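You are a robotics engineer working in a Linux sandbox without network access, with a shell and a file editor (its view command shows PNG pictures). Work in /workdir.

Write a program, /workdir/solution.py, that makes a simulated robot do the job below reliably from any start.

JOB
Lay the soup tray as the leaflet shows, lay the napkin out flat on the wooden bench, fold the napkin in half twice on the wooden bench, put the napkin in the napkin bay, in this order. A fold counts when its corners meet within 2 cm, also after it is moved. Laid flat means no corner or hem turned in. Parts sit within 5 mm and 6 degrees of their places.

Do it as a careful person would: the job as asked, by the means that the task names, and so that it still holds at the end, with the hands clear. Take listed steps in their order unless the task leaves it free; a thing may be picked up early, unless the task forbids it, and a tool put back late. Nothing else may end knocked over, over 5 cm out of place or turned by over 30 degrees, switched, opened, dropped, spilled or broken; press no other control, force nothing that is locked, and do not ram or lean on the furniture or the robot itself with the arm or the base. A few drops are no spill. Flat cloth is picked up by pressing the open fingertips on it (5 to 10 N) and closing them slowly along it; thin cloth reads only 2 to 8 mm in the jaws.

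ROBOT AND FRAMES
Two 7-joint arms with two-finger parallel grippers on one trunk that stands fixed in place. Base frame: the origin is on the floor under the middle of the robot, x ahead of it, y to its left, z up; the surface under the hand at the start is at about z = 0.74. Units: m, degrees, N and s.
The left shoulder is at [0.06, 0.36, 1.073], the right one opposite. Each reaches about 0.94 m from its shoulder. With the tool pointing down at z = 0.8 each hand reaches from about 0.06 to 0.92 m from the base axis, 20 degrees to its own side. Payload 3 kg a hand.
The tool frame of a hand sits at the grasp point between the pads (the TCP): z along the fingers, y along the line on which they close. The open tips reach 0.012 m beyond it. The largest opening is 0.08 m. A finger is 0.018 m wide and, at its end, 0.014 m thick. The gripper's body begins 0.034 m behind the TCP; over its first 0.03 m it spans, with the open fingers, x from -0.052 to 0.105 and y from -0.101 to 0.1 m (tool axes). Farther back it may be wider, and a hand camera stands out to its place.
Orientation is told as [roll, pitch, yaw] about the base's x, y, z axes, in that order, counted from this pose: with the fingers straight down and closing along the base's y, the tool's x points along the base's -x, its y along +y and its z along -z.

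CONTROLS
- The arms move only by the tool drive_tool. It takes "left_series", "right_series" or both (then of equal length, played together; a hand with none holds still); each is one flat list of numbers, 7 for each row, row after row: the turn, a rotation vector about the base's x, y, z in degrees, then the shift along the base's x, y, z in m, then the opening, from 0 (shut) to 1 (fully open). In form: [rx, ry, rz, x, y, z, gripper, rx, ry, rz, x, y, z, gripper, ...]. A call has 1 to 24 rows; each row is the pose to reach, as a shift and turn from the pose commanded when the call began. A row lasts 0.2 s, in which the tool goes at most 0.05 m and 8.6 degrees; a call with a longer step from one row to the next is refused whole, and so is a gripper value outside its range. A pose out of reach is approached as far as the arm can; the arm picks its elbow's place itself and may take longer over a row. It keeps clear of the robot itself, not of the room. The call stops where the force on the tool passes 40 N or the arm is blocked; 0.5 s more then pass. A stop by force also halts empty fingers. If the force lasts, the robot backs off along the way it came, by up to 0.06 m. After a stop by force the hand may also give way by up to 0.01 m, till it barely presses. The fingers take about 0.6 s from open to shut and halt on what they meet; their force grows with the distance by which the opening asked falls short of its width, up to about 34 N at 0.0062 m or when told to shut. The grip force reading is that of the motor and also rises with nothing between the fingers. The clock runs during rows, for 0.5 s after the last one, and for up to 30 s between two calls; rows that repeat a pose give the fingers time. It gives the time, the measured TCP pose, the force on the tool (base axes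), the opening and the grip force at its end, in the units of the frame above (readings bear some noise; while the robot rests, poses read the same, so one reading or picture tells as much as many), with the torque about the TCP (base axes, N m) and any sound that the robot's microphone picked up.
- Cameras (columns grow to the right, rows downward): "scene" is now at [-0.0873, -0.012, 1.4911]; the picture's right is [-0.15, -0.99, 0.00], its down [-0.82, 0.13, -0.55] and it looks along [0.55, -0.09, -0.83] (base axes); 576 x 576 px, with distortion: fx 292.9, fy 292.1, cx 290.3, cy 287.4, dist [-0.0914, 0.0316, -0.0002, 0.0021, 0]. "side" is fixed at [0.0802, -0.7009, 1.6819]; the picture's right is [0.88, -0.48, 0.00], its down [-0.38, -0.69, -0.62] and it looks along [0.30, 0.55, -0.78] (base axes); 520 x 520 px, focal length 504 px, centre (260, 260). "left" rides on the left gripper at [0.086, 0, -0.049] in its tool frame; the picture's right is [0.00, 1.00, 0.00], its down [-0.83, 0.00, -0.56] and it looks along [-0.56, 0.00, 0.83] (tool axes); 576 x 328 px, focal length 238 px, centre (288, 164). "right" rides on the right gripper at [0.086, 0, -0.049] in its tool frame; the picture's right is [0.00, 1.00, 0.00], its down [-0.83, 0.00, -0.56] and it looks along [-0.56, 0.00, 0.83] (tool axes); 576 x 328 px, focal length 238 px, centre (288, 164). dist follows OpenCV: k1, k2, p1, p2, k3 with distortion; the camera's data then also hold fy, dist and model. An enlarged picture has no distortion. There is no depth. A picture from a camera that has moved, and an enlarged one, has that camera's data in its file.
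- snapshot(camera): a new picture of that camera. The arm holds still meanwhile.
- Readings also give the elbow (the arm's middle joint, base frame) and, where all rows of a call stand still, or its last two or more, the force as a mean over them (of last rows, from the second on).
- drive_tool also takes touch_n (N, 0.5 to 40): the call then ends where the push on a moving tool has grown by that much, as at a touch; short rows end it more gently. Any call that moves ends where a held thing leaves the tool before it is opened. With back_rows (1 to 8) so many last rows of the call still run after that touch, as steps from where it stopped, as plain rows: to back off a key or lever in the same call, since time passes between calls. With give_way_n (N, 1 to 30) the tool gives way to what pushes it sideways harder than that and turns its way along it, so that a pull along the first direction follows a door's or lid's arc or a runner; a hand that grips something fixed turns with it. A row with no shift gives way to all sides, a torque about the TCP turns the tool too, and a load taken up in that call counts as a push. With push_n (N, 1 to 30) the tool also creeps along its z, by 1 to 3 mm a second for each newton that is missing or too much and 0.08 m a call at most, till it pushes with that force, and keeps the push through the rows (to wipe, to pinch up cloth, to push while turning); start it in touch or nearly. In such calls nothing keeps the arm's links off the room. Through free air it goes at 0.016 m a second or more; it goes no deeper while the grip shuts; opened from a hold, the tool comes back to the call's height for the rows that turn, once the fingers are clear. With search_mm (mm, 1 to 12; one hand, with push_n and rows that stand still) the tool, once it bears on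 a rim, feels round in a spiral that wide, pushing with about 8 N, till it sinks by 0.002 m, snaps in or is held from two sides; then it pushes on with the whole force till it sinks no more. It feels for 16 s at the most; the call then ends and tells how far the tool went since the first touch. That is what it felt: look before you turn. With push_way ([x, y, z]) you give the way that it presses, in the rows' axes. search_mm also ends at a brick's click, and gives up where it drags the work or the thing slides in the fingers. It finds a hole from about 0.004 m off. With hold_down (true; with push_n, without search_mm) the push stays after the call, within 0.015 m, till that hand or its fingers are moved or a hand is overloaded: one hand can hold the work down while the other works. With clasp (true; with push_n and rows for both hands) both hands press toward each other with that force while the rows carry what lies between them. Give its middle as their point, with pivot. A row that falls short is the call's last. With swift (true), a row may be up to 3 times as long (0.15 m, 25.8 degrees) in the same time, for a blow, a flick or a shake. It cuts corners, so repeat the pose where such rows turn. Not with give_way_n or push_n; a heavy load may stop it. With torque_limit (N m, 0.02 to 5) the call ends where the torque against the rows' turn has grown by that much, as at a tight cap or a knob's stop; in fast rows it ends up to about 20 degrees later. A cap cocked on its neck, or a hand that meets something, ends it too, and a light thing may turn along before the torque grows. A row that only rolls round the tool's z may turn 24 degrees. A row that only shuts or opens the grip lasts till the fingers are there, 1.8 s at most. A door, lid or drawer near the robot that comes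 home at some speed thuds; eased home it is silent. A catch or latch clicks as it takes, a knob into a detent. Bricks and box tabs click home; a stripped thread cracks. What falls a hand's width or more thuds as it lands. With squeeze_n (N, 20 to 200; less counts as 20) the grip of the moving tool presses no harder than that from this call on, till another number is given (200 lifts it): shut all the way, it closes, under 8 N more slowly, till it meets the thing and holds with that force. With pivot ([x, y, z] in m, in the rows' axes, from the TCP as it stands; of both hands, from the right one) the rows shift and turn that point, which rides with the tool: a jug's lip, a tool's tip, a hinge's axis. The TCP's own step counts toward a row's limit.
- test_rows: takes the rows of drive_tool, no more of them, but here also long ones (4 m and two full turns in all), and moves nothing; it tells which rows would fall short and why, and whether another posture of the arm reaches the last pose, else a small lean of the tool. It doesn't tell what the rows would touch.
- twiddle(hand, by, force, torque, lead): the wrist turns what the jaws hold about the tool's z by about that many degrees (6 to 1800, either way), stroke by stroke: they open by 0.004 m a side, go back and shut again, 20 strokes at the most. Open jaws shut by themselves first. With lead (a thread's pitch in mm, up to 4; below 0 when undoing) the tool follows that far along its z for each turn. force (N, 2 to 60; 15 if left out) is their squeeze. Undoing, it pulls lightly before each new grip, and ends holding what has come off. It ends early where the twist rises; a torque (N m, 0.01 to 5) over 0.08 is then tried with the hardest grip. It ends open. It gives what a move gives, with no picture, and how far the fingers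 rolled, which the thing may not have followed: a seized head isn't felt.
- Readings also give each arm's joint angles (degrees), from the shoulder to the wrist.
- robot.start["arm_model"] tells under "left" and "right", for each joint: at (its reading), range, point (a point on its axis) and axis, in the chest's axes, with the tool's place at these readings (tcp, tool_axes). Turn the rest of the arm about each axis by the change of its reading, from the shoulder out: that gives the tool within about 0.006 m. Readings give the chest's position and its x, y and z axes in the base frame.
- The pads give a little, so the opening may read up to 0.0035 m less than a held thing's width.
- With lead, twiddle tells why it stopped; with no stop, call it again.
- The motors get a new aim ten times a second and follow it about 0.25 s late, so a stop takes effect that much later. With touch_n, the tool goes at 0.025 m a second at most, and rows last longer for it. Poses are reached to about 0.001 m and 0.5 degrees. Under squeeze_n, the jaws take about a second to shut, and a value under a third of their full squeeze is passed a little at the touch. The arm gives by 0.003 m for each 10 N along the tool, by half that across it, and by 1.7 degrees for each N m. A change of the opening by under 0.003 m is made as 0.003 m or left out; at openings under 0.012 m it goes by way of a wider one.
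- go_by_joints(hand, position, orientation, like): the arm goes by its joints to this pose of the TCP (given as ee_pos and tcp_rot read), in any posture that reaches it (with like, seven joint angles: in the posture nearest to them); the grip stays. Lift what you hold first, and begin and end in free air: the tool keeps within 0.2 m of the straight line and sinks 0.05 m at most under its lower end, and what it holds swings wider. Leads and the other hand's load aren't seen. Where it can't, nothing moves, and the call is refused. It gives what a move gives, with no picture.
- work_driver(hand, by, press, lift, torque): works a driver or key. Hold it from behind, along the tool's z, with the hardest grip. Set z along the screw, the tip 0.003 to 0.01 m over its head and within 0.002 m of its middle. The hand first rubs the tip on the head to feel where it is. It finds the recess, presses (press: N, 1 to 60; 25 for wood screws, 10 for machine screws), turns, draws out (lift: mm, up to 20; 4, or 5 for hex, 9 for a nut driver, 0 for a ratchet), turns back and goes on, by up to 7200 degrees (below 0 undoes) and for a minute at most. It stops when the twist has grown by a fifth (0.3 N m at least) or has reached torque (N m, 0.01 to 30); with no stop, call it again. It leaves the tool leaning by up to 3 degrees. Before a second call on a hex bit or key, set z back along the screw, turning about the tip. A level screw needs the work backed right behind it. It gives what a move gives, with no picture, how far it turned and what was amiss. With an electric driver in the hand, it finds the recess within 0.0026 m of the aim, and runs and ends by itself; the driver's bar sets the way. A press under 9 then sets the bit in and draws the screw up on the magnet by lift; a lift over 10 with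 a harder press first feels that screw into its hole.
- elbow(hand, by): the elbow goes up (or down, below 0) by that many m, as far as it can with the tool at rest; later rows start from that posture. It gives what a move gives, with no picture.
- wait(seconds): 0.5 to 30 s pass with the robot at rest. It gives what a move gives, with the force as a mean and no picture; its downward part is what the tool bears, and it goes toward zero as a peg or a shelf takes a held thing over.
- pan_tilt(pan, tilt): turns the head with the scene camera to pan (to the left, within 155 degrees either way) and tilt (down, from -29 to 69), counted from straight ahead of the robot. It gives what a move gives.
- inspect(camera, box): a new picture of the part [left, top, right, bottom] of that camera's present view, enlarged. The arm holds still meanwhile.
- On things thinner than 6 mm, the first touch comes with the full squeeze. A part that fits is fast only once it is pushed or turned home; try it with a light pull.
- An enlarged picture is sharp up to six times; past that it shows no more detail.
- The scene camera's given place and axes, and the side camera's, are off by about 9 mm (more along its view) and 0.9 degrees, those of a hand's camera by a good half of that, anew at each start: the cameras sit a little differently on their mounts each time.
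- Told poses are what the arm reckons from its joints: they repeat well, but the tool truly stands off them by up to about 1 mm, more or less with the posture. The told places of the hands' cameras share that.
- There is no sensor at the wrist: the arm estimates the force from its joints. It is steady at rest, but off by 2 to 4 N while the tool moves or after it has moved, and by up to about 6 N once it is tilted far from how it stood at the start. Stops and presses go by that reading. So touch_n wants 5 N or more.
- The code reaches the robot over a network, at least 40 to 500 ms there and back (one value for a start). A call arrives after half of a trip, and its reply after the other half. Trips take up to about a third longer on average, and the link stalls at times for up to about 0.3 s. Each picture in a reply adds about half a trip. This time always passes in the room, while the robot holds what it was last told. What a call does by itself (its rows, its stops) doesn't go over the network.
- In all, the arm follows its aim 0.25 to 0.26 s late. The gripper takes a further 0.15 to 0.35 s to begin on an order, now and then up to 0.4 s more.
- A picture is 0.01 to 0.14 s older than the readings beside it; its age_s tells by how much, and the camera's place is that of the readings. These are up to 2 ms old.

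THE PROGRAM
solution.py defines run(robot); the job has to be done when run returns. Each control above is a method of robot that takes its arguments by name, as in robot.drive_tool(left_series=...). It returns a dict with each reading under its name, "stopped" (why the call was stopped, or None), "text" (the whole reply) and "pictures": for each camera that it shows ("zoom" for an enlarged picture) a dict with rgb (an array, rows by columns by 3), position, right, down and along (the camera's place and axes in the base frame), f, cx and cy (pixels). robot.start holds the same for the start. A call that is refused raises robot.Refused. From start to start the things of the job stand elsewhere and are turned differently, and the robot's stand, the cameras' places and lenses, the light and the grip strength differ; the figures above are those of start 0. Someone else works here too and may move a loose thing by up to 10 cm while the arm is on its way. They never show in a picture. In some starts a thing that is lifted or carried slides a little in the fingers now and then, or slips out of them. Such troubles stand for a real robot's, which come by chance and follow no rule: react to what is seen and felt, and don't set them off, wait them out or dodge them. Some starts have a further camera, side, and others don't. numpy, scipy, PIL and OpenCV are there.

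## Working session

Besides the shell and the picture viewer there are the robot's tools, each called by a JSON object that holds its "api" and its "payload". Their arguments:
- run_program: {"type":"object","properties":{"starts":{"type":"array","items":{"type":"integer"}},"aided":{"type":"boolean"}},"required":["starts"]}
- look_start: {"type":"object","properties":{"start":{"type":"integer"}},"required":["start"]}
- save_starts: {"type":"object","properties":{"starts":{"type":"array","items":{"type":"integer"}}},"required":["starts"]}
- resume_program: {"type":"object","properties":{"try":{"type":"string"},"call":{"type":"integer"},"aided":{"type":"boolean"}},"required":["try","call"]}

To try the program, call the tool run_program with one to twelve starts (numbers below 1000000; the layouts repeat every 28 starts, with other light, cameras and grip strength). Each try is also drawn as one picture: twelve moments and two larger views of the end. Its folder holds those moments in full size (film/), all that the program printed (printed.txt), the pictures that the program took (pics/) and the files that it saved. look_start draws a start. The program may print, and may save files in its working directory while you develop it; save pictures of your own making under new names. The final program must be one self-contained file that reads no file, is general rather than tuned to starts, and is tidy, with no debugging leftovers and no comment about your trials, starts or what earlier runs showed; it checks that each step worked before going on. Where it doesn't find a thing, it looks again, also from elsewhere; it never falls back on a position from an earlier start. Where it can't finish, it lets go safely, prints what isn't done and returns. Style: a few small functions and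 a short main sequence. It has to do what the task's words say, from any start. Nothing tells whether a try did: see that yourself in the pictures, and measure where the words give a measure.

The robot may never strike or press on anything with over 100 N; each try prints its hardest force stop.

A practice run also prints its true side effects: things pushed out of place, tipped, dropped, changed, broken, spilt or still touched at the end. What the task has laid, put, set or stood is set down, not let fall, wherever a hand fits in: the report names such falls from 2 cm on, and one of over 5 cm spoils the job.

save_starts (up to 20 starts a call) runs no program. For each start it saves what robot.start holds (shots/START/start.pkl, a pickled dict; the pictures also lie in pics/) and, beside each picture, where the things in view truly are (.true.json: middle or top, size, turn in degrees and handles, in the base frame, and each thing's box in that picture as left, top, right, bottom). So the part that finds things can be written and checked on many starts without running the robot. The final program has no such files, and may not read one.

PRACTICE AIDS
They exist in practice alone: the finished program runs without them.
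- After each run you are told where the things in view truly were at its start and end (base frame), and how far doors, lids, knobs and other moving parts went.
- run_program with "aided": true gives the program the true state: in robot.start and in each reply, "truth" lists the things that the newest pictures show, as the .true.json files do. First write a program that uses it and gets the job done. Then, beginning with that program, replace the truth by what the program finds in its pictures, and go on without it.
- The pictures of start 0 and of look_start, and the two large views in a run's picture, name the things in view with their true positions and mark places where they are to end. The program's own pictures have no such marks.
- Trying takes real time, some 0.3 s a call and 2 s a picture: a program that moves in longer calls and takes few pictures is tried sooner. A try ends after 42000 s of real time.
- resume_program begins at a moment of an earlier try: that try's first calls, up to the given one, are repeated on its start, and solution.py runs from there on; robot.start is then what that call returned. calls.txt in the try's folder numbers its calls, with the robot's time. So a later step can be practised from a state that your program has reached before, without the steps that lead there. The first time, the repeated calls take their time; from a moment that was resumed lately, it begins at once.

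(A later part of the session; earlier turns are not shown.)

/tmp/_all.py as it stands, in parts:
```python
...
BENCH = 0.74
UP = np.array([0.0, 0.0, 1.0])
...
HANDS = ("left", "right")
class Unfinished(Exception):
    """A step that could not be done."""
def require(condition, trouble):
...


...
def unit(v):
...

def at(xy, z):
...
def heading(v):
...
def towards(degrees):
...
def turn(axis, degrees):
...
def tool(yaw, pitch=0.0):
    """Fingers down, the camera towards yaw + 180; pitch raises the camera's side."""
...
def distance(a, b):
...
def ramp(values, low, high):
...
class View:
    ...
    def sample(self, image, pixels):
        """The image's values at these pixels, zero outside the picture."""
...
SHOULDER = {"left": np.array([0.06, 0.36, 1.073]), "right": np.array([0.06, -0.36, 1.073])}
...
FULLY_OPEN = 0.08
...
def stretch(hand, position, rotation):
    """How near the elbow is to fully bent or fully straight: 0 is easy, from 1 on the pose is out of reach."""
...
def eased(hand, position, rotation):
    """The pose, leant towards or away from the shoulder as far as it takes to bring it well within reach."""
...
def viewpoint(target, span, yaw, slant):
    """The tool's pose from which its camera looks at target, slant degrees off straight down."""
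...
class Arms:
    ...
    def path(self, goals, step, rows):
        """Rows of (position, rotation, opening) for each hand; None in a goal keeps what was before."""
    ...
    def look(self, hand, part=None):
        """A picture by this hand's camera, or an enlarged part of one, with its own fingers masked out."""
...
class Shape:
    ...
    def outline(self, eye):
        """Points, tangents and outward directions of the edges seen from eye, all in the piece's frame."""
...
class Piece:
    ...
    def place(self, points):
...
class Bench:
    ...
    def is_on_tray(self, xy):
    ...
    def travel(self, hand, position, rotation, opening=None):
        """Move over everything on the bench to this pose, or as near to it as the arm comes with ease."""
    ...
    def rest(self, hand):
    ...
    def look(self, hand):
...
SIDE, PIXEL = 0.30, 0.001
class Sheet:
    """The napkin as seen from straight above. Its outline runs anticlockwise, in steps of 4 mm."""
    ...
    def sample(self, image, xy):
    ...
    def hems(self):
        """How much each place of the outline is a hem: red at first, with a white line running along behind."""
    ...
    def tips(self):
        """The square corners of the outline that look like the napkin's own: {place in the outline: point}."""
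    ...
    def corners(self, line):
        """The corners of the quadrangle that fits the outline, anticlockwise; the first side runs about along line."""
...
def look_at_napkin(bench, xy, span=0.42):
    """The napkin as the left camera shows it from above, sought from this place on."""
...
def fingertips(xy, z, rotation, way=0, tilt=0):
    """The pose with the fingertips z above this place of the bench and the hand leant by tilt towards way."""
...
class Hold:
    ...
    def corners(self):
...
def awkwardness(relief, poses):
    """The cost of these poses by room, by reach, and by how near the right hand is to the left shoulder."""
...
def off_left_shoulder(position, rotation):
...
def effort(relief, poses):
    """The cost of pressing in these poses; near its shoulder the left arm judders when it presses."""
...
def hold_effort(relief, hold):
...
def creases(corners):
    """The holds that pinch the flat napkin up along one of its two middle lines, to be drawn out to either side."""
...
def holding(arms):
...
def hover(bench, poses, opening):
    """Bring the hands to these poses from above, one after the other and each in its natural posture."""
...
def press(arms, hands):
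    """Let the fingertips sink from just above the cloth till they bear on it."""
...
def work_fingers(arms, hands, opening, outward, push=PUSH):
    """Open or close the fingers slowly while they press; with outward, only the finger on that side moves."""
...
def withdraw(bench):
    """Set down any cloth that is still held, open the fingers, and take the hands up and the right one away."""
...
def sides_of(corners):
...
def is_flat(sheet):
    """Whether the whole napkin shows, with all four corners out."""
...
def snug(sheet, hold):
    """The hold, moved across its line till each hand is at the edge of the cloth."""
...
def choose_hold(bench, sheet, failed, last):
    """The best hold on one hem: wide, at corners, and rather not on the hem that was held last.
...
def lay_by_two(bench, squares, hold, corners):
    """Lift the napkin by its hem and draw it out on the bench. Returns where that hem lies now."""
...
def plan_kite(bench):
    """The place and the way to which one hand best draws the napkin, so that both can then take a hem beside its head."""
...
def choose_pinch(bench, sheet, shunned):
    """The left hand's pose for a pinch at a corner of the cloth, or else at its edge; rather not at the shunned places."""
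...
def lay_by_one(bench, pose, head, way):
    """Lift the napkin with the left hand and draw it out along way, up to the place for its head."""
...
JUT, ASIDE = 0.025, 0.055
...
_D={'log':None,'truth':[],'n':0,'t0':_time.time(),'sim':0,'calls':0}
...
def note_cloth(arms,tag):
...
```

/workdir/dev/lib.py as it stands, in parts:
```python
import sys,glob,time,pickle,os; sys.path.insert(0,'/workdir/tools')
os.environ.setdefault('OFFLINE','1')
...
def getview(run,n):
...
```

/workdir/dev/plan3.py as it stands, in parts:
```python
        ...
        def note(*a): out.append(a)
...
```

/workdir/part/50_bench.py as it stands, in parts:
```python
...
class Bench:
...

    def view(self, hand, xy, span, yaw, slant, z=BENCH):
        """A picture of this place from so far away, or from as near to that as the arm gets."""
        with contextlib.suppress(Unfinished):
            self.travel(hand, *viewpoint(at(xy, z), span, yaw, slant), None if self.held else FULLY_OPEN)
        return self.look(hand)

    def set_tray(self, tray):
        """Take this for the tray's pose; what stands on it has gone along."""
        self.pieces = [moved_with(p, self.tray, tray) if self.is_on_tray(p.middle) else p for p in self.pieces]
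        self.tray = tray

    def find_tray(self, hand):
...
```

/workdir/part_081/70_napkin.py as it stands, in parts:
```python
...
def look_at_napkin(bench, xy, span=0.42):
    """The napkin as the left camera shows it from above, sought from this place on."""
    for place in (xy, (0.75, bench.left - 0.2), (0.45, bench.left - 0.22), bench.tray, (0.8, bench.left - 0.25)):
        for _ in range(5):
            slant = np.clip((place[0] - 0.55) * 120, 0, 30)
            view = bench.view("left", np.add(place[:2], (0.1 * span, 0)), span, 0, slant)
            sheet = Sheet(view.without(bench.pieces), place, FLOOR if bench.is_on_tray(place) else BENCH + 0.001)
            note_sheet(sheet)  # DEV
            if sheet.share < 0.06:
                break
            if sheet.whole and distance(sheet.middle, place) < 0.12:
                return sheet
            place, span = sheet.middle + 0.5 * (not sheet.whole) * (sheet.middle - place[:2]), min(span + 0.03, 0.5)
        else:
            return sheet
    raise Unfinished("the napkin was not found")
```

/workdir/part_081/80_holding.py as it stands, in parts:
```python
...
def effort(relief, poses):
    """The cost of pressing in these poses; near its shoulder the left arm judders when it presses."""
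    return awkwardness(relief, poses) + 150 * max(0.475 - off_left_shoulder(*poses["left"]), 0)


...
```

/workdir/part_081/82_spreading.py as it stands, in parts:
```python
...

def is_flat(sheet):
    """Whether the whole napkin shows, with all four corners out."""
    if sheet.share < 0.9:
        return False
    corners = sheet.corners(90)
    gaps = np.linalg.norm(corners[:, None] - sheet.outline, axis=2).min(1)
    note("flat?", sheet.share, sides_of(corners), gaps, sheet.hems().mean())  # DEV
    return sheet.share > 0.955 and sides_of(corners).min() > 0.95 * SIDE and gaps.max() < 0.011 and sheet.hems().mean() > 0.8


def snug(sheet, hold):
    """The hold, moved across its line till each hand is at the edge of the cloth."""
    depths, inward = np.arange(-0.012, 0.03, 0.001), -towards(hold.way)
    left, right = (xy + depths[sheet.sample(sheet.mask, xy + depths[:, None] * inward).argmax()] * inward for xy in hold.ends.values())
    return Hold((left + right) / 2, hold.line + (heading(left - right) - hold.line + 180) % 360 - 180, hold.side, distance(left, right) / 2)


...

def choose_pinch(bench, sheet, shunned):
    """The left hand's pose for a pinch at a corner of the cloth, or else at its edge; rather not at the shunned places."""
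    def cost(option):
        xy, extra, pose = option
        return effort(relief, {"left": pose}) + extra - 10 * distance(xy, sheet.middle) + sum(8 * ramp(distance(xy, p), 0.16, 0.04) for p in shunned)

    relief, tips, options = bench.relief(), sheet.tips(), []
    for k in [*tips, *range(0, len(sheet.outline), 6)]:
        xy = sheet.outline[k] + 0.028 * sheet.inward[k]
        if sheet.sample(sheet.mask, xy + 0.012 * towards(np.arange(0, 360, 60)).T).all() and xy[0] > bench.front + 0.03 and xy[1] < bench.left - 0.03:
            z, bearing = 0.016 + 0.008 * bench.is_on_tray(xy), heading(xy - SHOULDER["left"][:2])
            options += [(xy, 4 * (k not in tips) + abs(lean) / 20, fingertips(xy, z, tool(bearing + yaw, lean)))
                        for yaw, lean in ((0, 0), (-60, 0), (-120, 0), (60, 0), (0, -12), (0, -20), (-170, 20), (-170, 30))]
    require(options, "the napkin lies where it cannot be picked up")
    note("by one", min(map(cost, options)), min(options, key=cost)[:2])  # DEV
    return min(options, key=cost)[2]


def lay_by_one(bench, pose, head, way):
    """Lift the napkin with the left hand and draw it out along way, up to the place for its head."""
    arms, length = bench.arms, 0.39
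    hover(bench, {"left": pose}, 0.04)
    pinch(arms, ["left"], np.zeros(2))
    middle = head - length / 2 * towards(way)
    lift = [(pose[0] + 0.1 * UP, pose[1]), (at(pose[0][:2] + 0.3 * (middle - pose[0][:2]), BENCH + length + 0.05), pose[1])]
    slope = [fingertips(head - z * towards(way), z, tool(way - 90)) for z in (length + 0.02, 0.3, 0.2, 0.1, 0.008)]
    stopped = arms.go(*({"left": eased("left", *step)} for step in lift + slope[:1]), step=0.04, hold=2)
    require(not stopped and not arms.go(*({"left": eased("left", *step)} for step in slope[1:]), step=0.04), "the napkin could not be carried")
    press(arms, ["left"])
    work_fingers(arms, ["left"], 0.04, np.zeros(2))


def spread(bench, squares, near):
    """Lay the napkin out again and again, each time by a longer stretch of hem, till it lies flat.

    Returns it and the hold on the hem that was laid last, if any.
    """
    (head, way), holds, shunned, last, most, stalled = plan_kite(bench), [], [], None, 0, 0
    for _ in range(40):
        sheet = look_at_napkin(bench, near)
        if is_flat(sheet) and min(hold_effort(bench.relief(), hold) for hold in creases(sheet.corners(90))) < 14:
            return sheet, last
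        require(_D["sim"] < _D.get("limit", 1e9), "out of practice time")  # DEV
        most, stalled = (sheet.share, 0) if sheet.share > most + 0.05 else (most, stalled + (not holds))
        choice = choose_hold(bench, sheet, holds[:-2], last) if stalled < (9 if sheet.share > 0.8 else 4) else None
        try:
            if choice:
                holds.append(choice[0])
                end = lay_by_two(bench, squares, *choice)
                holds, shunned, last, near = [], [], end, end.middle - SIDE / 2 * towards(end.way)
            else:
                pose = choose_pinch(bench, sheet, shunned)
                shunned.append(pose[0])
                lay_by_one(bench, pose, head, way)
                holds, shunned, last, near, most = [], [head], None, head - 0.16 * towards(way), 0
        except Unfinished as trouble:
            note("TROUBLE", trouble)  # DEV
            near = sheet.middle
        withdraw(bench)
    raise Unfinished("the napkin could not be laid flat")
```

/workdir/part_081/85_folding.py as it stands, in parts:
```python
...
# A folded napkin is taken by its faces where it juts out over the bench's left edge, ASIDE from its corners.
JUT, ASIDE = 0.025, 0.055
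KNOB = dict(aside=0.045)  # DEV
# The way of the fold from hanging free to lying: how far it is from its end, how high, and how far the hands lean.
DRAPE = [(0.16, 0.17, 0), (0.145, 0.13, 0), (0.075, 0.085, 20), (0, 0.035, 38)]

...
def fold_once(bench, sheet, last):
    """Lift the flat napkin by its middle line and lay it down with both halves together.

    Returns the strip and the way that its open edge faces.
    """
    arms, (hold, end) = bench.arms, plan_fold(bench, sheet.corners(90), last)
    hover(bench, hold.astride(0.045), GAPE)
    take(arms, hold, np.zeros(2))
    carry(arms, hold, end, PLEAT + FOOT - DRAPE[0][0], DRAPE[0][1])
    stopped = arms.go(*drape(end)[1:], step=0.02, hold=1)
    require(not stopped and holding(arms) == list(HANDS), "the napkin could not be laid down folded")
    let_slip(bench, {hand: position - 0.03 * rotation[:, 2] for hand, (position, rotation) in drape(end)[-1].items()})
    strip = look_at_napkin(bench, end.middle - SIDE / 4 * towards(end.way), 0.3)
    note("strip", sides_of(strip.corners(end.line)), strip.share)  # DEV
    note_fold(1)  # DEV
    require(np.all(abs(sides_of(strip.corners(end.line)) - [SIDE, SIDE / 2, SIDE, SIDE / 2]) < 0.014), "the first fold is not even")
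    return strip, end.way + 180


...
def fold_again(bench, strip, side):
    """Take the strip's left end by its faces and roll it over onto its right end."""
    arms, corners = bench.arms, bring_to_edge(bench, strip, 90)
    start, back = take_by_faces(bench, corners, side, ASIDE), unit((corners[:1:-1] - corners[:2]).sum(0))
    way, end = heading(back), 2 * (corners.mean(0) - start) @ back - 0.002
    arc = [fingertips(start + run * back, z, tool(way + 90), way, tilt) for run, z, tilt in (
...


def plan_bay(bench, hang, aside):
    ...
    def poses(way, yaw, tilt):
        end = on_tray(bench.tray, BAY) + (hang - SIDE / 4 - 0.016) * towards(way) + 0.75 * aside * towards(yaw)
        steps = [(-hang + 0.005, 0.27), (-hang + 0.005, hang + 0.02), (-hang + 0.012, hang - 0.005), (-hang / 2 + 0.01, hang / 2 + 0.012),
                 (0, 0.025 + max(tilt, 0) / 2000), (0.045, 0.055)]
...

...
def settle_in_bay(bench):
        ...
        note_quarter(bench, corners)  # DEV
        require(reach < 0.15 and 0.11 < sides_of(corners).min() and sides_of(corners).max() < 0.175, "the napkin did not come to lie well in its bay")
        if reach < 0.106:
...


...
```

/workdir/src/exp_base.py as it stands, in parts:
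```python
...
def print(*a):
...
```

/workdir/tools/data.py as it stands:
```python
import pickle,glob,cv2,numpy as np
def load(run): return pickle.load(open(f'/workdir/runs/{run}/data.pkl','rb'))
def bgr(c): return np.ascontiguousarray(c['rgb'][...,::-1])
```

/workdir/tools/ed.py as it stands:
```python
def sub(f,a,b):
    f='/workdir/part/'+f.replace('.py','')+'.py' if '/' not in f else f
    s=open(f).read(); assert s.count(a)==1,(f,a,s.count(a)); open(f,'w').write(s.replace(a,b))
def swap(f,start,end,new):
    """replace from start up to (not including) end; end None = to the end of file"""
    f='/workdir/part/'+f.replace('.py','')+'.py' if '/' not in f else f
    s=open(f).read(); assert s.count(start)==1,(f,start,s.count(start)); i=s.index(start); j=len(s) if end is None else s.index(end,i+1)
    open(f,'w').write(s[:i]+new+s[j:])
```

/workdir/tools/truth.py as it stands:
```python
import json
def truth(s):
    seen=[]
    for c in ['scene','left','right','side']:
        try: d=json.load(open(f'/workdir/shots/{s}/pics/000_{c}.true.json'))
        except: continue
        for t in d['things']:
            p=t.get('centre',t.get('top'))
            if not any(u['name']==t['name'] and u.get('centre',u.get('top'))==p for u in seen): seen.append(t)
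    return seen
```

```bash
cd /workdir && awk '/STAGE 3/{f=1} f' runs/081_start8/log.txt | grep -v "^  view\|repose" | cut -c1-250 | sed -n 1,42p
```

```text
STAGE 3 t=991 NAP open 0.26 top 0.776 d [18, 17, 21, 13, 28, 20] K [[566, 18, 753], [564, 35, 759], [548, 40, 754], [556, 22, 746]]
TROUBLE the napkin did not come to lie well in its bay
kite ([0.59 0.4326] 60) 0
  go t=996.2 r=2025   (l [0.655 0.2898 1.074] [-0.1 26.7 0.1] err 0.7 [1.6 2.1 0] 0.0799 0)
 sheet v73 share 0.198 whole 1 [0.5358 -0.0398] NAP open 0.26 top 0.776 d [18, 17, 21, 13, 28, 20] K [[566, 18, 753], [564, 35, 759], [548, 40, 754], [556, 22, 746]]
  go t=999.3 r=2028   (l [0.6244 -0.0398 1.101] [-10.5 19 -4.9] err 0.5 [1.7 2.3 0.7] 0.0799 0)
 sheet v74 share 0.263 whole 1 [0.5385 -0.0606] NAP open 0.26 top 0.776 d [18, 17, 21, 13, 28, 20] K [[566, 18, 753], [564, 35, 759], [548, 40, 754], [556, 22, 746]]
choice 0.035 None 2
by one -0.8482 ([0.5052 -0.1386] 0)
  go t=1005.8 r=2034   (l [0.5147 -0.1304 0.925] [-0.3 -1.8 -155.5] err 0.7 [2.3 0.2 -0.8] 0.04 0.2)
  go t=1007.1 r=2034   (l [0.5048 -0.1381 0.9106] [-0.1 -0.1 -168.1] err 0.9 [3.1 -0.2 1] 0.04 0.1)
  go t=1009.9 r=2037   (l [0.506 -0.1385 0.7762] [0.2 0.2 -168.5] err 0.8 [1 0.7 0.1] 0.04 0.1)
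  go t=1011.7 r=2042  {'push_n': 7} (l [0.5057 -0.1386 0.7718] [0.6 0.2 -168.6] err 4.4 [-0.8 2.8 6.6] 0.0396 0.1)
  go t=1013.0 r=2047  {'push_n': 9} (l [0.5057 -0.1385 0.7717] [0.8 0.2 -168.6] err 0.1 [-1.1 2.2 8.5] 0.0396 0)
  go t=1017.4 r=2067  {'push_n': 9} (l [0.5055 -0.1391 0.7622] [0.3 0.2 -168.2] err 9.5 [0.8 -0.5 2.5] 0.0068 0.1)
  go t=1018.7 r=2073   (l [0.5058 -0.1378 0.7622] [0.3 0.2 -168.2] err 1.7 [-0.2 0.8 1.9] 0 13.6)
  go t=1020.2 r=2080   (l [0.5059 -0.1383 0.7637] [0.3 0.2 -168.2] err 0.7 [-0.2 1 -1.7] 0 13)
  pinched (0 0.0799) NAP open 0.26 top 0.775 d [18, 18, 21, 13, 28, 20] K [[566, 23, 753], [564, 40, 759], [548, 45, 753], [556, 27, 746]]
TROUBLE the fingers missed the napkin
  go t=1022.4 r=2086   (l [0.5057 -0.1381 0.9292] [0.2 0.2 -168.2] err 0.8 [2.9 1.4 0.3] 0 13.6)
  go t=1028.0 r=2090   (l [0.6152 -0.0666 1.062] [-13.5 17.3 -17.2] err 1.1 [1.6 1.4 0] 0.0799 0.1)
  go t=1029.1 r=2091   (l [0.6241 -0.0612 1.072] [-11.2 19.2 -5.1] err 1.1 [1.4 2.5 -2] 0.0799 0)
 sheet v75 share 0.262 whole 1 [0.5385 -0.0535] NAP open 0.26 top 0.775 d [18, 18, 21, 13, 28, 20] K [[566, 23, 753], [564, 40, 759], [548, 45, 753], [556, 27, 746]]
choice 0.035 None 1
by one 3.246 ([0.5459 0.0216] 4)
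  go t=1031.7 r=2094   (l [0.5461 0.0224 0.9103] [0 -0.3 -35.1] err 0.9 [1.8 -0.3 0.2] 0.04 0.1)
  go t=1035.2 r=2097   (l [0.5455 0.0211 0.776] [0.2 -0.2 -34.9] err 0.6 [1 0.4 -0.2] 0.04 0.1)
  go t=1036.9 r=2103  {'push_n': 7} (l [0.5457 0.0213 0.7738] [0.5 -0.2 -34.8] err 2.2 [-1.3 2 7.1] 0.04 0.1)
  go t=1038.3 r=2110  {'push_n': 9} (l [0.5457 0.0213 0.7738] [0.6 -0.1 -34.8] err 0 [-2.1 2.3 9] 0.04 0.1)
  go t=1041.2 r=2122  {'push_n': 9} (l [0.5473 0.0206 0.7741] [0.3 -0.4 -34.9] err 1.8 [3.1 2.1 9] 0.0079 0.4)
  go t=1042.5 r=2127   (l [0.5475 0.0212 0.7743] [0.4 -0.4 -34.8] err 1 [3 3.7 9] 0 24.4)
  pinched (0 0.0799) NAP open 0.27 top 0.774 d [18, 18, 21, 13, 28, 20] K [[556, 7, 753], [554, 24, 759], [538, 29, 753], [546, 11, 746]]
TROUBLE the fingers missed the napkin
  go t=1044.7 r=2131   (l [0.5448 0.0216 0.9251] [0.1 -0.2 -34.8] err 5.5 [1.8 0.6 -1.7] 0 23.9)
  go t=1047.5 r=2133   (l [0.6249 -0.0544 1.072] [-10.9 19.2 -5] err 1.3 [1.1 3.5 -1.7] 0.0799 0.1)
 sheet v76 share 0.265 whole 1 [0.5272 -0.0715] NAP open 0.27 top 0.774 d [18, 18, 21, 13, 28, 20] K [[556, 7, 753], [554, 24, 759], [538, 29, 753], [546, 11, 746]]
choice 0.035 None 2
by one 7.164 ([0.493 -0.1477] 0)
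  go t=1053.9 r=2138   (l [0.5022 -0.1399 0.9219] [-0.2 -1.7 -157] err 1.2 [2.7 3.8 0.8] 0.04 0.1)
  go t=1055.0 r=2139   (l [0.4929 -0.1469 0.9095] [0 -0.3 -169.5] err 0.9 [1.7 1.6 0] 0.04 0.1)
  go t=1058.3 r=2142   (l [0.493 -0.1477 0.7764] [0 0 -169.6] err 0.4 [0.5 0.6 -0.5] 0.04 0)
  go t=1060.0 r=2145  {'push_n': 7} (l [0.4929 -0.1481 0.7721] [0.4 0 -169.6] err 4.3 [-2.5 3.9 6.9] 0.0394 0.1)
```

```bash
cd /workdir && python dev/top.py 400 0.28 081_start2:78 081_start2:94 081_start8:72 081_start9:81 081_start14:82 081_start19:75 081_start23:67 081_start23:71
```

```text
(no output)
```

View /workdir/view/a.png

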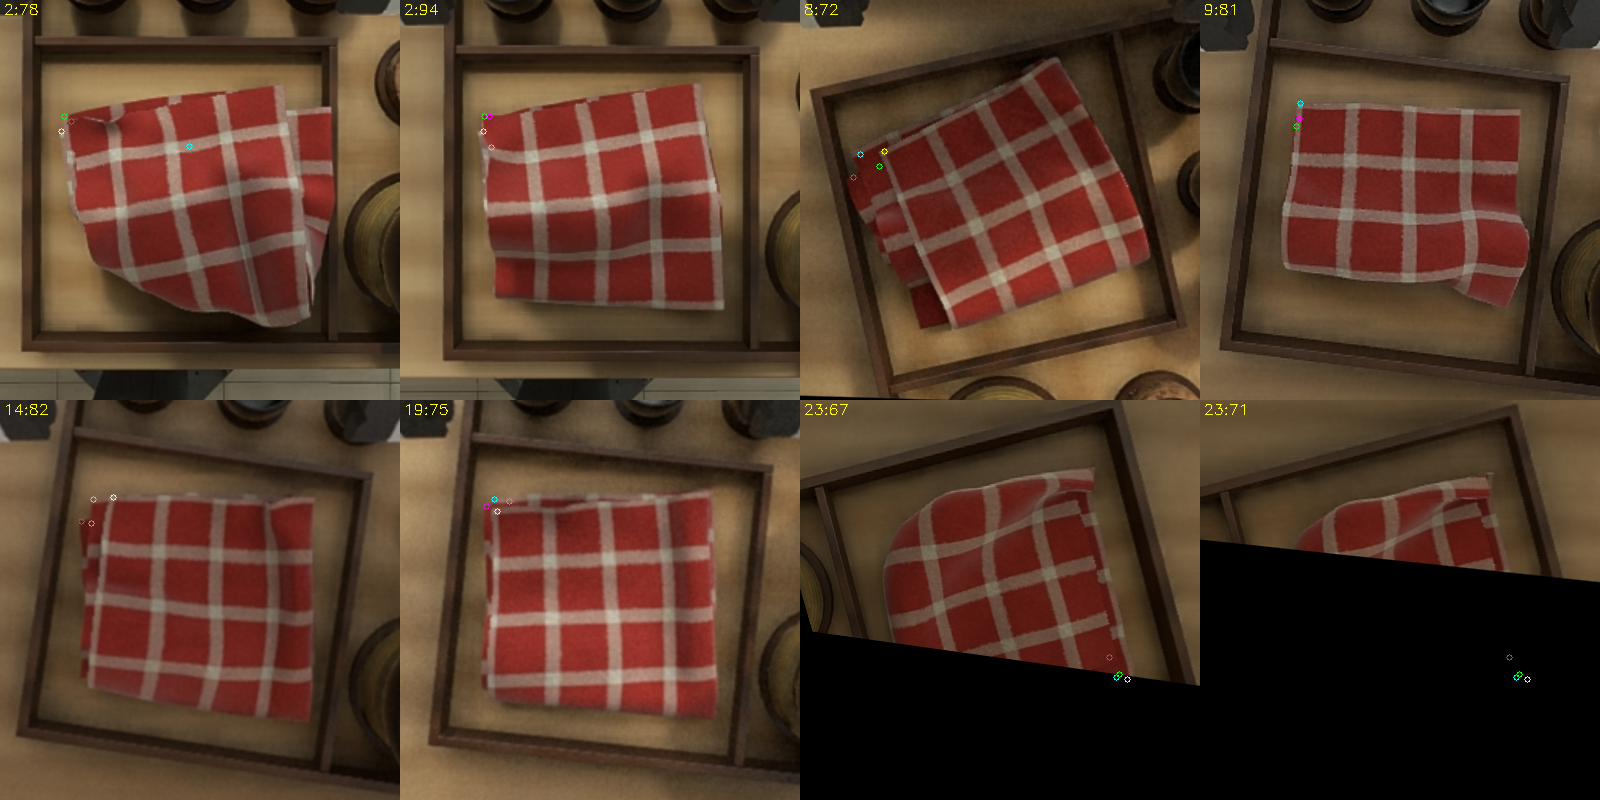

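```bash
cd /workdir && awk '/in bay/{f=1} f' runs/081_start23/log.txt | grep -v "repose" | cut -c1-200 | sed -n 1,24p; grep -h "^bay\|  tray \[" runs/081_start23/log.txt | tail -2 | cut -c1-200
```

```text
  in bay (0.0031 0.08) NAP open 0.20 top 0.808 d [11, 14, 13, 11, 18, 10] K [[507, -285, 804], [511, -275, 805], [518, -275, 793], [506, -277, 797]]
  go t=731.8 r=1192   (l [0.5088 -0.2502 0.795] [26 0 -75.2] err 0.2 [-1.7 -2.9 3.1] 0.046 0)
  open (0.046 0.08) NAP open 0.22 top 0.792 d [8, 14, 12, 12, 18, 8] K [[494, -281, 792], [496, -274, 790], [507, -275, 781], [495, -275, 782]]
  go t=733.9 r=1198   (l [0.4647 -0.2618 0.8122] [26.1 0 -75.2] err 0.6 [0.2 -2.8 1.9] 0.046 0)
  go t=735.6 r=1200   (l [0.4566 -0.264 0.9283] [26 0 -75.3] err 0.5 [0.7 -0.7 1.2] 0.046 0.1)
  go t=738.8 r=1202   (l [0.614 -0.2069 0.9114] [-22.6 9.9 -8.8] err 0.7 [-1.1 -1.7 1.9] 0.08 0.1)
  view 67 left [40.5 54.9 0.5 59.9 26.8 63.5 22.2]
 sheet v67 share 0.195 whole 0 [0.5564 -0.2109] NAP open 0.24 top 0.787 d [8, 15, 14, 7, 20, 3] K [[482, -296, 748], [483, -288, 749], [497, -283, 751], [485, -290, 747]]
  go t=740.3 r=1204   (l [0.6307 -0.2127 0.9417] [-24.6 4.6 -8.4] err 1.1 [-1.7 -4 -1.1] 0.08 0)
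  view 68 left [40.6 52.9 0.4 60.3 26.6 59.6 21.2]
 sheet v68 share 0.135 whole 0 [0.5718 -0.2072] NAP open 0.24 top 0.787 d [8, 15, 14, 7, 20, 3] K [[482, -296, 748], [483, -288, 749], [497, -283, 751], [485, -290, 747]]
  go t=741.7 r=1205   (l [0.6394 -0.2042 0.9729] [-24.3 3.2 -7.3] err 0.5 [-0.7 -2.1 -0.5] 0.08 0.1)
  view 69 left [40.3 50.2 -0.4 60.7 25.7 60.6 22.4]
 sheet v69 share 0.111 whole 0 [0.5775 -0.2061] NAP open 0.24 top 0.787 d [8, 15, 14, 7, 20, 3] K [[482, -296, 748], [483, -288, 749], [497, -283, 751], [485, -290, 747]]
  go t=743.2 r=1207   (l [0.6411 -0.2077 1.004] [-25.5 1 -7.4] err 0.9 [0.4 -1.8 -0.4] 0.08 0.1)
  view 70 left [40.4 47.8 -0.3 61 25.5 60 22.4]
 sheet v70 share 0.092 whole 0 [0.5821 -0.2071] NAP open 0.24 top 0.787 d [8, 15, 14, 7, 20, 3] K [[482, -296, 748], [483, -288, 749], [497, -283, 751], [485, -290, 747]]
  go t=744.7 r=1209   (l [0.6454 -0.2065 1.033] [-26.3 -1.1 -6.9] err 0.8 [-1.8 -2.1 -0.4] 0.08 0.1)
  view 71 left [40.3 45.7 -0.4 61.2 25.1 59.7 22.7]
 sheet v71 share 0.067 whole 0 [0.5897 -0.2069] NAP open 0.24 top 0.787 d [8, 15, 14, 7, 20, 3] K [[482, -296, 748], [483, -288, 749], [497, -283, 751], [485, -290, 747]]
laid [0.0874 0.0665 0.1648 0.0673] 0.07789
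STAGE 3 t=744 NAP open 0.24 top 0.787 d [8, 15, 14, 7, 20, 3] K [[482, -296, 748], [483, -288, 749], [497, -283, 751], [485, -290, 747]]
TROUBLE the napkin did not come to lie well in its bay
kite ([0.59 0.4309] 60) 0
  tray [0.4806 -0.1576 104.3] q 0.86 [-0.12 0.4 0.15 2.12 -2.39 7.83] ((0.482 -0.157 0.751) 105)
bay (194.7 284.7 26) 2.472
```

```bash
cd /workdir
cat > dev/t35.py <<'EOF'
"""flat features against truth"""
import sys,re; A=sys.argv[1:]; sys.argv=['x']
import os; os.environ['OFFLINE']='0'
exec(open('/workdir/dev/lib.py').read())
R=[]
for d in sorted(sum((glob.glob('/workdir/runs/%s*'%a) for a in A),[])):
    run=d.split('/')[-1]
    if not os.path.exists(d+'/log.txt'): continue
    for m in re.finditer(r' sheet v(\d+) share ([\d.]+) whole 1 \[(.*?)\] NAP open ([\d.]+) top ([\d.]+) d (\[.*?\]) K (\[\[.*\]\])',open(d+'/log.txt').read()):
        if float(m[2])<0.95: continue
        s=Sheet(getview(run,int(m[1])),np.array(m[3].split(),float),BENCH+.001); c=s.corners(90); h=s.hems()
        gaps=np.linalg.norm(c[:,None]-s.outline,axis=2).min(1); K=np.array(eval(m[7]))/1000; dd=eval(m[6])
        away=np.linalg.norm(c[:,None]-s.outline,axis=2).min(0)>0.035
        w=uniform_filter1d(np.where(away,h,1),12,mode='wrap').min()
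        sq=np.array([[-1,-1],[1,-1],[1,1],[-1,1]])*.1515; best=9
        for KK in(K[:,:2],K[::-1,:2]):
            z=(KK-KK.mean(0))@[1,1j]; q=sq@[1,1j]; r=(z*q.conj()).sum(); r/=abs(r); best=min(best,abs(z-q*r).max())
        R.append((float(m[4]),'%s:%s open %s top %s dev %2d zmax %2d | sh %.3f side %d gap %2d hem %.2f worst %.2f tips %d flat %d'%(run[:3]+run[9:].rjust(3),m[1],m[4],m[5][2:],1000*best,1000*K[:,2].max()-740,s.share,1000*sides_of(c).min(),1000*gaps.max(),h.mean(),w,len(s.tips()),is_flat(s))))
for _,l in sorted(R): print(l)
EOF
python dev/t35.py 081 073 079
```

```text
073 11:17 open 0.93 top 768 dev 15 zmax 15 | sh 0.956 side 284 gap 15 hem 0.88 worst 0.28 tips 3 flat 0
081  9:72 open 0.93 top 756 dev 14 zmax  6 | sh 0.950 side 269 gap  8 hem 0.85 worst 0.00 tips 4 flat 0
073  1:14 open 0.94 top 753 dev 27 zmax  2 | sh 0.950 side 281 gap 10 hem 0.83 worst 0.00 tips 3 flat 0
073 13:22 open 0.94 top 758 dev  5 zmax  2 | sh 0.964 side 275 gap  4 hem 0.82 worst 0.00 tips 3 flat 0
073 22:22 open 0.94 top 754 dev 14 zmax 11 | sh 0.955 side 279 gap  6 hem 0.81 worst 0.00 tips 4 flat 0
081 23:84 open 0.94 top 760 dev 20 zmax  9 | sh 0.962 side 282 gap 11 hem 0.98 worst 0.57 tips 4 flat 0
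073 13:28 open 0.95 top 756 dev  5 zmax  1 | sh 0.970 side 272 gap  4 hem 0.84 worst 0.00 tips 4 flat 0
073 15:15 open 0.95 top 754 dev 57 zmax  7 | sh 0.973 side 289 gap 40 hem 0.96 worst 0.17 tips 3 flat 0
081 19:62 open 0.95 top 755 dev 32 zmax 10 | sh 0.968 side 290 gap 28 hem 0.92 worst 0.80 tips 2 flat 0
081  2:71 open 0.96 top 751 dev 11 zmax  2 | sh 0.991 side 290 gap  7 hem 0.99 worst 0.87 tips 4 flat 1
081  8:60 open 0.96 top 754 dev 18 zmax  5 | sh 0.981 side 284 gap  7 hem 0.86 worst 0.00 tips 4 flat 0
081 16:74 open 0.96 top 750 dev 46 zmax  3 | sh 0.984 side 294 gap 27 hem 0.96 worst 0.75 tips 3 flat 0
081 19:59 open 0.96 top 754 dev 53 zmax 12 | sh 0.975 side 291 gap 30 hem 0.90 worst 0.41 tips 3 flat 0
081 19:63 open 0.96 top 755 dev 24 zmax  6 | sh 0.978 side 280 gap 14 hem 0.92 worst 0.00 tips 3 flat 0
073  0:16 open 0.97 top 750 dev  8 zmax  6 | sh 1.000 side 294 gap  6 hem 0.95 worst 0.25 tips 4 flat 1
073  3:16 open 0.97 top 753 dev  9 zmax  6 | sh 0.977 side 289 gap  8 hem 0.86 worst 0.00 tips 4 flat 1
073  3:25 open 0.97 top 750 dev  3 zmax  2 | sh 0.981 side 290 gap  8 hem 0.95 worst 0.51 tips 4 flat 1
073  7:22 open 0.97 top 749 dev  3 zmax  5 | sh 0.993 side 294 gap  5 hem 0.94 worst 0.48 tips 4 flat 1
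073 15:21 open 0.97 top 751 dev  7 zmax  2 | sh 0.983 side 288 gap  5 hem 1.00 worst 0.99 tips 4 flat 1
079  1:6 open 0.97 top 752 dev 11 zmax  1 | sh 0.988 side 292 gap  7 hem 0.92 worst 0.50 tips 4 flat 1
081  8:63 open 0.97 top 759 dev  7 zmax  6 | sh 0.991 side 280 gap  5 hem 0.93 worst 0.00 tips 4 flat 0
081  9:75 open 0.97 top 750 dev  7 zmax  3 | sh 0.996 side 289 gap  5 hem 0.95 worst 0.48 tips 4 flat 1
081 16:71 open 0.97 top 751 dev 49 zmax  5 | sh 0.985 side 293 gap 27 hem 0.95 worst 0.11 tips 3 flat 0
081 19:66 open 0.97 top 752 dev 23 zmax 12 | sh 0.992 side 290 gap 19 hem 0.95 worst 0.91 tips 3 flat 0
073  0:19 open 0.98 top 749 dev  5 zmax  4 | sh 0.999 side 294 gap  5 hem 0.94 worst 0.32 tips 4 flat 1
073  3:34 open 0.98 top 751 dev  2 zmax  2 | sh 0.986 side 286 gap  7 hem 0.86 worst 0.00 tips 4 flat 1
073 13:19 open 0.98 top 748 dev  4 zmax  2 | sh 0.994 side 293 gap  8 hem 1.00 worst 1.00 tips 4 flat 1
081 14:76 open 0.98 top 750 dev  6 zmax 10 | sh 0.993 side 288 gap  8 hem 1.00 worst 1.00 tips 4 flat 1
081 16:75 open 0.98 top 750 dev 47 zmax  3 | sh 1.002 side 296 gap 30 hem 0.97 worst 0.77 tips 3 flat 0
081 16:79 open 0.98 top 753 dev 46 zmax  4 | sh 1.002 side 299 gap 31 hem 0.97 worst 0.41 tips 3 flat 0
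081 23:61 open 0.98 top 747 dev  5 zmax  3 | sh 0.996 side 291 gap 10 hem 1.00 worst 1.00 tips 4 flat 1
073  1:18 open 0.99 top 751 dev  4 zmax  1 | sh 1.007 side 297 gap  5 hem 1.00 worst 1.00 tips 4 flat 1
073 12:20 open 0.99 top 750 dev 19 zmax  5 | sh 1.012 side 295 gap 14 hem 1.00 worst 1.00 tips 4 flat 0
073 13:31 open 0.99 top 747 dev 12 zmax  2 | sh 1.009 side 297 gap  9 hem 1.00 worst 1.00 tips 4 flat 1
073 15:18 open 0.99 top 748 dev  4 zmax  2 | sh 1.005 side 296 gap  6 hem 1.00 worst 1.00 tips 4 flat 1
081  2:85 open 0.99 top 750 dev 15 zmax 10 | sh 1.010 side 296 gap 12 hem 0.99 worst 0.71 tips 4 flat 0
081  8:66 open 0.99 top 748 dev  4 zmax  5 | sh 1.013 side 295 gap  6 hem 1.00 worst 0.98 tips 4 flat 1
073 20:22 open 1.00 top 748 dev  2 zmax  2 | sh 1.022 side 297 gap  5 hem 1.00 worst 1.00 tips 4 flat 1
081  2:88 open 1.00 top 748 dev  3 zmax  8 | sh 1.015 side 296 gap  4 hem 1.00 worst 1.00 tips 4 flat 1
081 19:69 open 1.00 top 750 dev  5 zmax  8 | sh 1.016 side 299 gap  4 hem 1.00 worst 1.00 tips 4 flat 1
```

```bash
cd /workdir && python dev/top.py 420 0.42 073_start0:16 073_start3:25 073_start7:22 081_start9:75 073_start3:34 081_start2:71 081_start16:75 081_start19:66
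```

```text
(no output)
```

View /workdir/view/a.png

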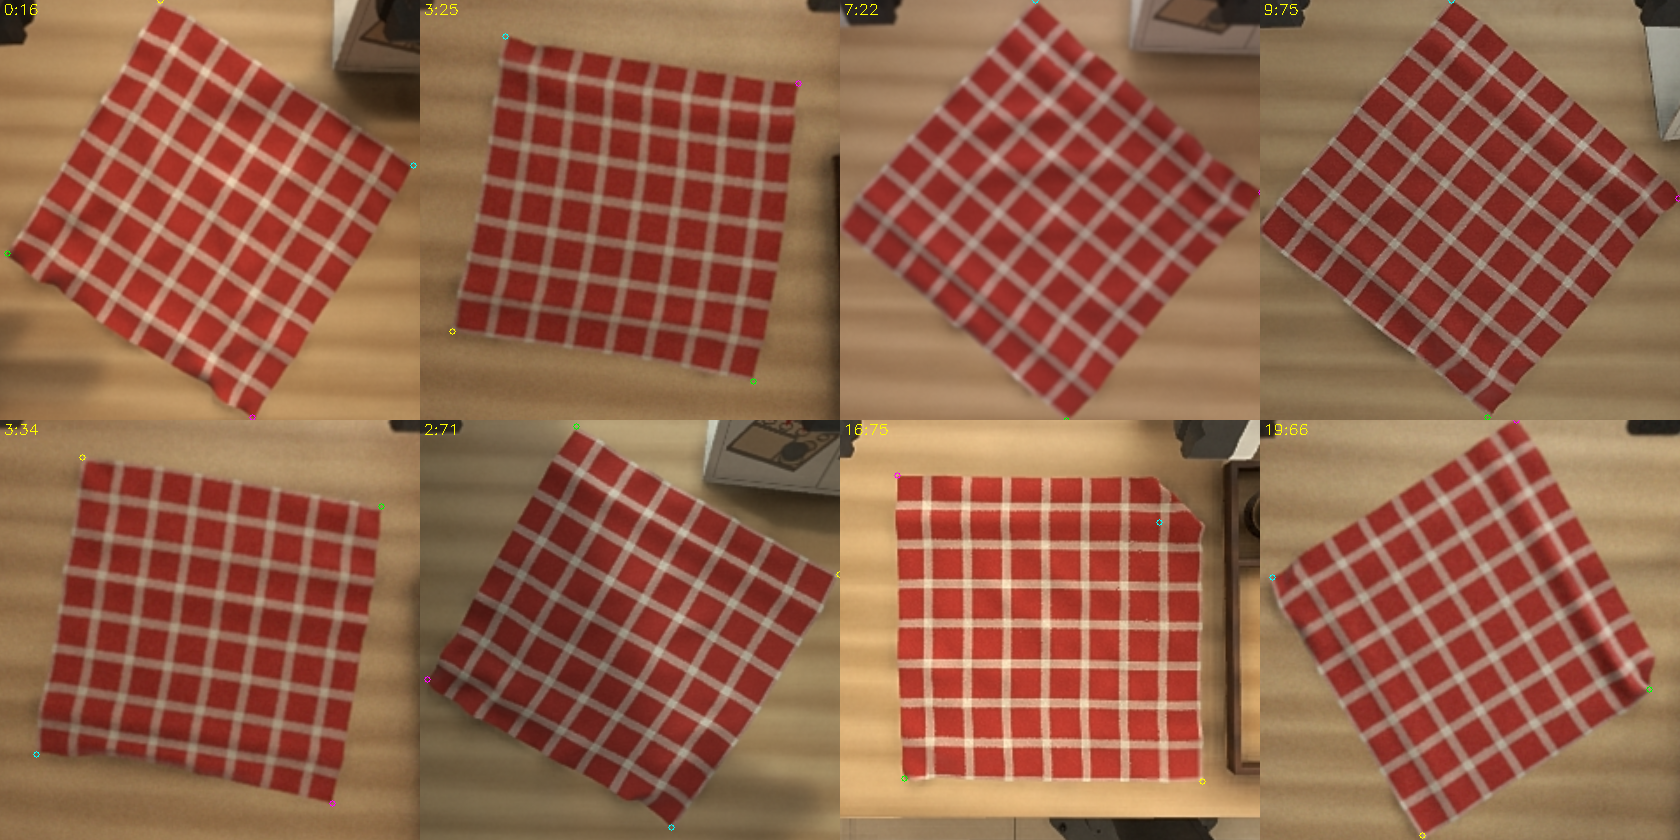

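```bash
cd /workdir && cat > /tmp/e2.py <<'EOF'
import sys; sys.path.insert(0,'/workdir/tools')
from ed import *
swap('50_bench','    def view(self','    def set_tray','''    def view(self, hand, xy, span, yaw, slant, z=BENCH):
        """A picture of this place from so far away, or from as near to that as the arm gets."""
        target = at(xy, z)
        position, rotation = viewpoint(target, span, yaw, slant)
        leans = [turn(np.cross(UP, target - SHOULDER[hand]), lean) for lean in sorted(range(-30, 31, 2), key=abs)]
        pose = min(((target + lean @ (position - target), lean @ rotation) for lean in leans), key=lambda pose: max(stretch(hand, *pose), 0.74))
        with contextlib.suppress(Unfinished):
            self.travel(hand, *pose, None if self.held else FULLY_OPEN)
        return self.look(hand)

''')
sub('70_napkin','''            slant = np.clip((place[0] - 0.55) * 120, 0, 30)
            view = bench.view("left", np.add(place[:2], (0.1 * span, 0)), span, 0, slant)
''','''            yaw, slant = (30, 5) if place[1] < -0.05 else (0, np.clip((place[0] - 0.55) * 120, 0, 30))
            view = bench.view("left", place[:2] + 0.1 * span * towards(yaw), span, yaw, slant)
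''')
sub('80_holding','''    return awkwardness(relief, poses) + 150 * max(0.475 - off_left_shoulder(*poses["left"]), 0)
''','''    return awkwardness(relief, poses) + (150 * max(0.475 - off_left_shoulder(*poses["left"]), 0) if "left" in poses else 0)
''')
swap('82_spreading','def is_flat(','def snug(','''def flaws(sheet):
    """How far each corner of the nearly flat napkin falls short, and the worst of its flaws, where 1 is the limit."""
    corners, hems = sheet.corners(90), sheet.hems()
    apart = np.linalg.norm(corners[:, None] - sheet.outline, axis=2)
    tucked = 1 - uniform_filter1d(np.where(apart.min(0) > 0.035, hems, 1), 12, mode="wrap").min()
    notch = (((np.roll(sheet.outline, 7, 0) + np.roll(sheet.outline, -7, 0)) / 2 - sheet.outline) * -sheet.inward).sum(1).max()
    note("flat?", sheet.share, sides_of(corners), apart.min(1), hems.mean(), tucked, notch)  # DEV
    return apart.min(1), max((1.02 - sheet.share) / 0.04, (SIDE - sides_of(corners).min()) / 0.013, apart.min(1).max() / 0.011,
                             tucked / 0.55, notch / 0.005, (1 - hems.mean()) / 0.1)


''')
swap('82_spreading','def choose_pinch(','def lay_by_one(','''def choose_pinch(bench, sheet, shunned):
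    """The left hand's pose for a pinch at a corner of the cloth, or else at its edge, but on the tray in its middle."""
    def cost(option):
        xy, extra, (position, rotation) = option
        return (effort(relief, {"left": (position - 0.008 * UP, rotation)}) + extra - 10 * distance(xy, sheet.middle)
                + sum(8 * ramp(distance(xy, place), 0.16, 0.04) for place in shunned))

    relief, tips, options = bench.relief(), sheet.tips(), []
    places = [(sheet.outline[k] + 0.028 * sheet.inward[k], 4 * (k not in tips)) for k in [*tips, *range(0, len(sheet.outline), 6)]]
    if bench.is_on_tray(sheet.middle):
        places = [(sheet.middle + 0.02 * towards(a), 0) for a in range(0, 360, 45)]
    for xy, extra in places:
        if sheet.sample(sheet.mask, xy + 0.012 * towards(np.arange(0, 360, 60)).T).all() and xy[0] > bench.front + 0.03 and xy[1] < bench.left - 0.03:
            z, bearing = 0.016 + 0.008 * bench.is_on_tray(xy), heading(xy - SHOULDER["left"][:2])
            options += [(xy, extra + abs(lean) / 20, fingertips(xy, z, tool(bearing + yaw, lean)))
                        for yaw, lean in ((0, 0), (-60, 0), (-120, 0), (60, 0), (0, -12), (0, -20), (-170, 20), (-170, 30))]
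    require(options, "the napkin lies where it cannot be picked up")
    note("by one", min(map(cost, options)), min(options, key=cost)[:2])  # DEV
    return min(options, key=cost)[2]


''')
sub('82_spreading','''    lift = [(pose[0] + 0.1 * UP, pose[1]), (''','''    lift = [(pose[0] + (length + 0.03 if bench.is_on_tray(pose[0]) else 0.1) * UP, pose[1]),
            (''')
swap('82_spreading','def spread(',None,'''def stroke_out(bench, corner, gap, outward):
    """Hold the napkin down with one finger, and with the other stroke out its corner, which falls short by gap."""
    relief, xy = bench.relief(), corner - (min(2 * gap, 0.06) + 0.027) * outward
    options = [{hand: fingertips(xy, 0.02, tool(heading(outward) + a, lean))} for lean in (0, -12, 12) for hand in HANDS for a in (-90, 90)]
    poses = min(options, key=lambda poses: max(effort(relief, poses), 1))
    note("stroke", corner, gap, list(poses), effort(relief, poses))  # DEV
    require(effort(relief, poses) < 8, "the napkin's corner is out of reach")
    if "right" in poses:
        bench.rest("left")
    hover(bench, poses, 0.014)
    press(bench.arms, list(poses))
    work_fingers(bench.arms, list(poses), 0.078, outward)


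def spread(bench, squares, near):
    """Lay the napkin out again and again, each time by a longer stretch of hem, till it lies flat.

    Returns it and the hold on the hem that was laid last, if any.
    """
    (head, way), holds, shunned, last, most, stalled, stroked = plan_kite(bench), [], [], None, 0, 0, False
    for tries in range(50):
        sheet = look_at_napkin(bench, near)
        gaps, worst = flaws(sheet) if sheet.share > 0.9 else (np.zeros(4), np.inf)
        if worst < 1 + 0.4 * ramp(tries, 14, 30) and min(hold_effort(bench.relief(), hold) for hold in creases(sheet.corners(90))) < 14:
            return sheet, last
        require(_D["sim"] < _D.get("limit", 1e9), "out of practice time")  # DEV
        most, stalled = (sheet.share, 0) if sheet.share > most + 0.05 else (most, stalled + (not holds))
        stroked = not stroked and sheet.share > 0.96 and 0.011 < gaps.max() < 0.042
        choice = choose_hold(bench, sheet, holds[:-2], last) if stalled < (10 if sheet.share > 0.8 else 4) else None
        try:
            if stroked:
                corner, near = sheet.corners(90)[gaps.argmax()], sheet.middle
                stroke_out(bench, corner, gaps.max(), unit(corner - sheet.corners(90).mean(0)))
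            elif choice:
                holds.append(choice[0])
                end = lay_by_two(bench, squares, *choice)
                holds, shunned, last, near = [], [], end, end.middle - SIDE / 2 * towards(end.way)
            else:
                pose = choose_pinch(bench, sheet, shunned)
                shunned.append(pose[0])
                lay_by_one(bench, pose, head, way)
                holds, shunned, last, near, most = [], [head], None, head - 0.16 * towards(way), 0
        except Unfinished as trouble:
            note("TROUBLE", trouble)  # DEV
            near = sheet.middle
        withdraw(bench)
    raise Unfinished("the napkin could not be laid flat")
''')
sub('85_folding','JUT, ASIDE = 0.025, 0.055','JUT, ASIDE = 0.025, 0.066')
sub('85_folding','DRAPE = [(0.16, 0.17, 0), (0.145, 0.13, 0), (0.075, 0.085, 20), (0, 0.035, 38)]','DRAPE = [(0.2, 0.17, 0), (0.18, 0.135, 15), (0.13, 0.105, 35), (0.07, 0.06, 38), (0.04, 0.035, 38), (0, 0.035, 38)]')
sub('85_folding','''    require(not stopped and holding(arms) == list(HANDS), "the napkin could not be laid down folded")
''','''    note_cloth(arms, "draped")  # DEV
    require(not stopped and holding(arms) == list(HANDS), "the napkin could not be laid down folded")
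''')
sub('85_folding','@ back - 0.002','@ back - 0.01')
sub('85_folding','''(hang - SIDE / 4 - 0.016) * towards(way)''','''(hang - SIDE / 4 - 0.01) * towards(way)''')
sub('85_folding','''[(-hang + 0.005, 0.27), (-hang + 0.005, hang + 0.02), (-hang + 0.012, hang - 0.005), (-hang / 2 + 0.01, hang / 2 + 0.012),''','''[(-hang - 0.008, 0.27), (-hang - 0.008, hang + 0.02), (-hang, hang - 0.002), (-hang / 2 + 0.012, hang / 2 + 0.022),''')
sub('85_folding','sides_of(corners).max() < 0.175','sides_of(corners).max() < 0.185')
EOF
python /tmp/e2.py; python build.py dev/full_run.py; sed -i 's/len(s.tips()),is_flat(s))/len(s.tips()),100*flaws(s)[1])+" notch %.1f"%(1000*(((np.roll(s.outline, 7, 0) + np.roll(s.outline, -7, 0)) \/ 2 - s.outline) * -s.inward).sum(1).max())/' dev/t35.py; python dev/t35.py 081 073 079 | awk '$4>=0.96 || $3>=0.96' | awk '{print $1,$2,$4,$8,$19,$21,$24,$25,$26,$27}' | column -c 200; cat dev/plan3.py | head -30
```

```text
2079 lines
names ok
import sys; A=sys.argv[1:]; sys.argv=sys.argv[:1]
exec(open('/workdir/dev/plan2.py').read())
for s in map(int,A):
    os.environ['OFFLINE']='0'; b=true_bench(s); sq=survey(b); out=[]; t=time.time()
    for side in (-1,1):
        e=plan_lay(b.relief(),sq,Hold((0,0),90,side,.14),[0,180]); c=e.middle-SIDE/2*towards(e.way)
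        C=c+SIDE/2**.5*towards(e.way-45+np.arange(0,360,90)).T
        _n=note
        def note(*a): out.append(a)
        plan_fold(b,C,e); note=_n
        print(s,'lay',e,_fmt(out[-1][1:]),end=' | ')
    print('%.1fs'%(time.time()-t))bash: column: command not found
```

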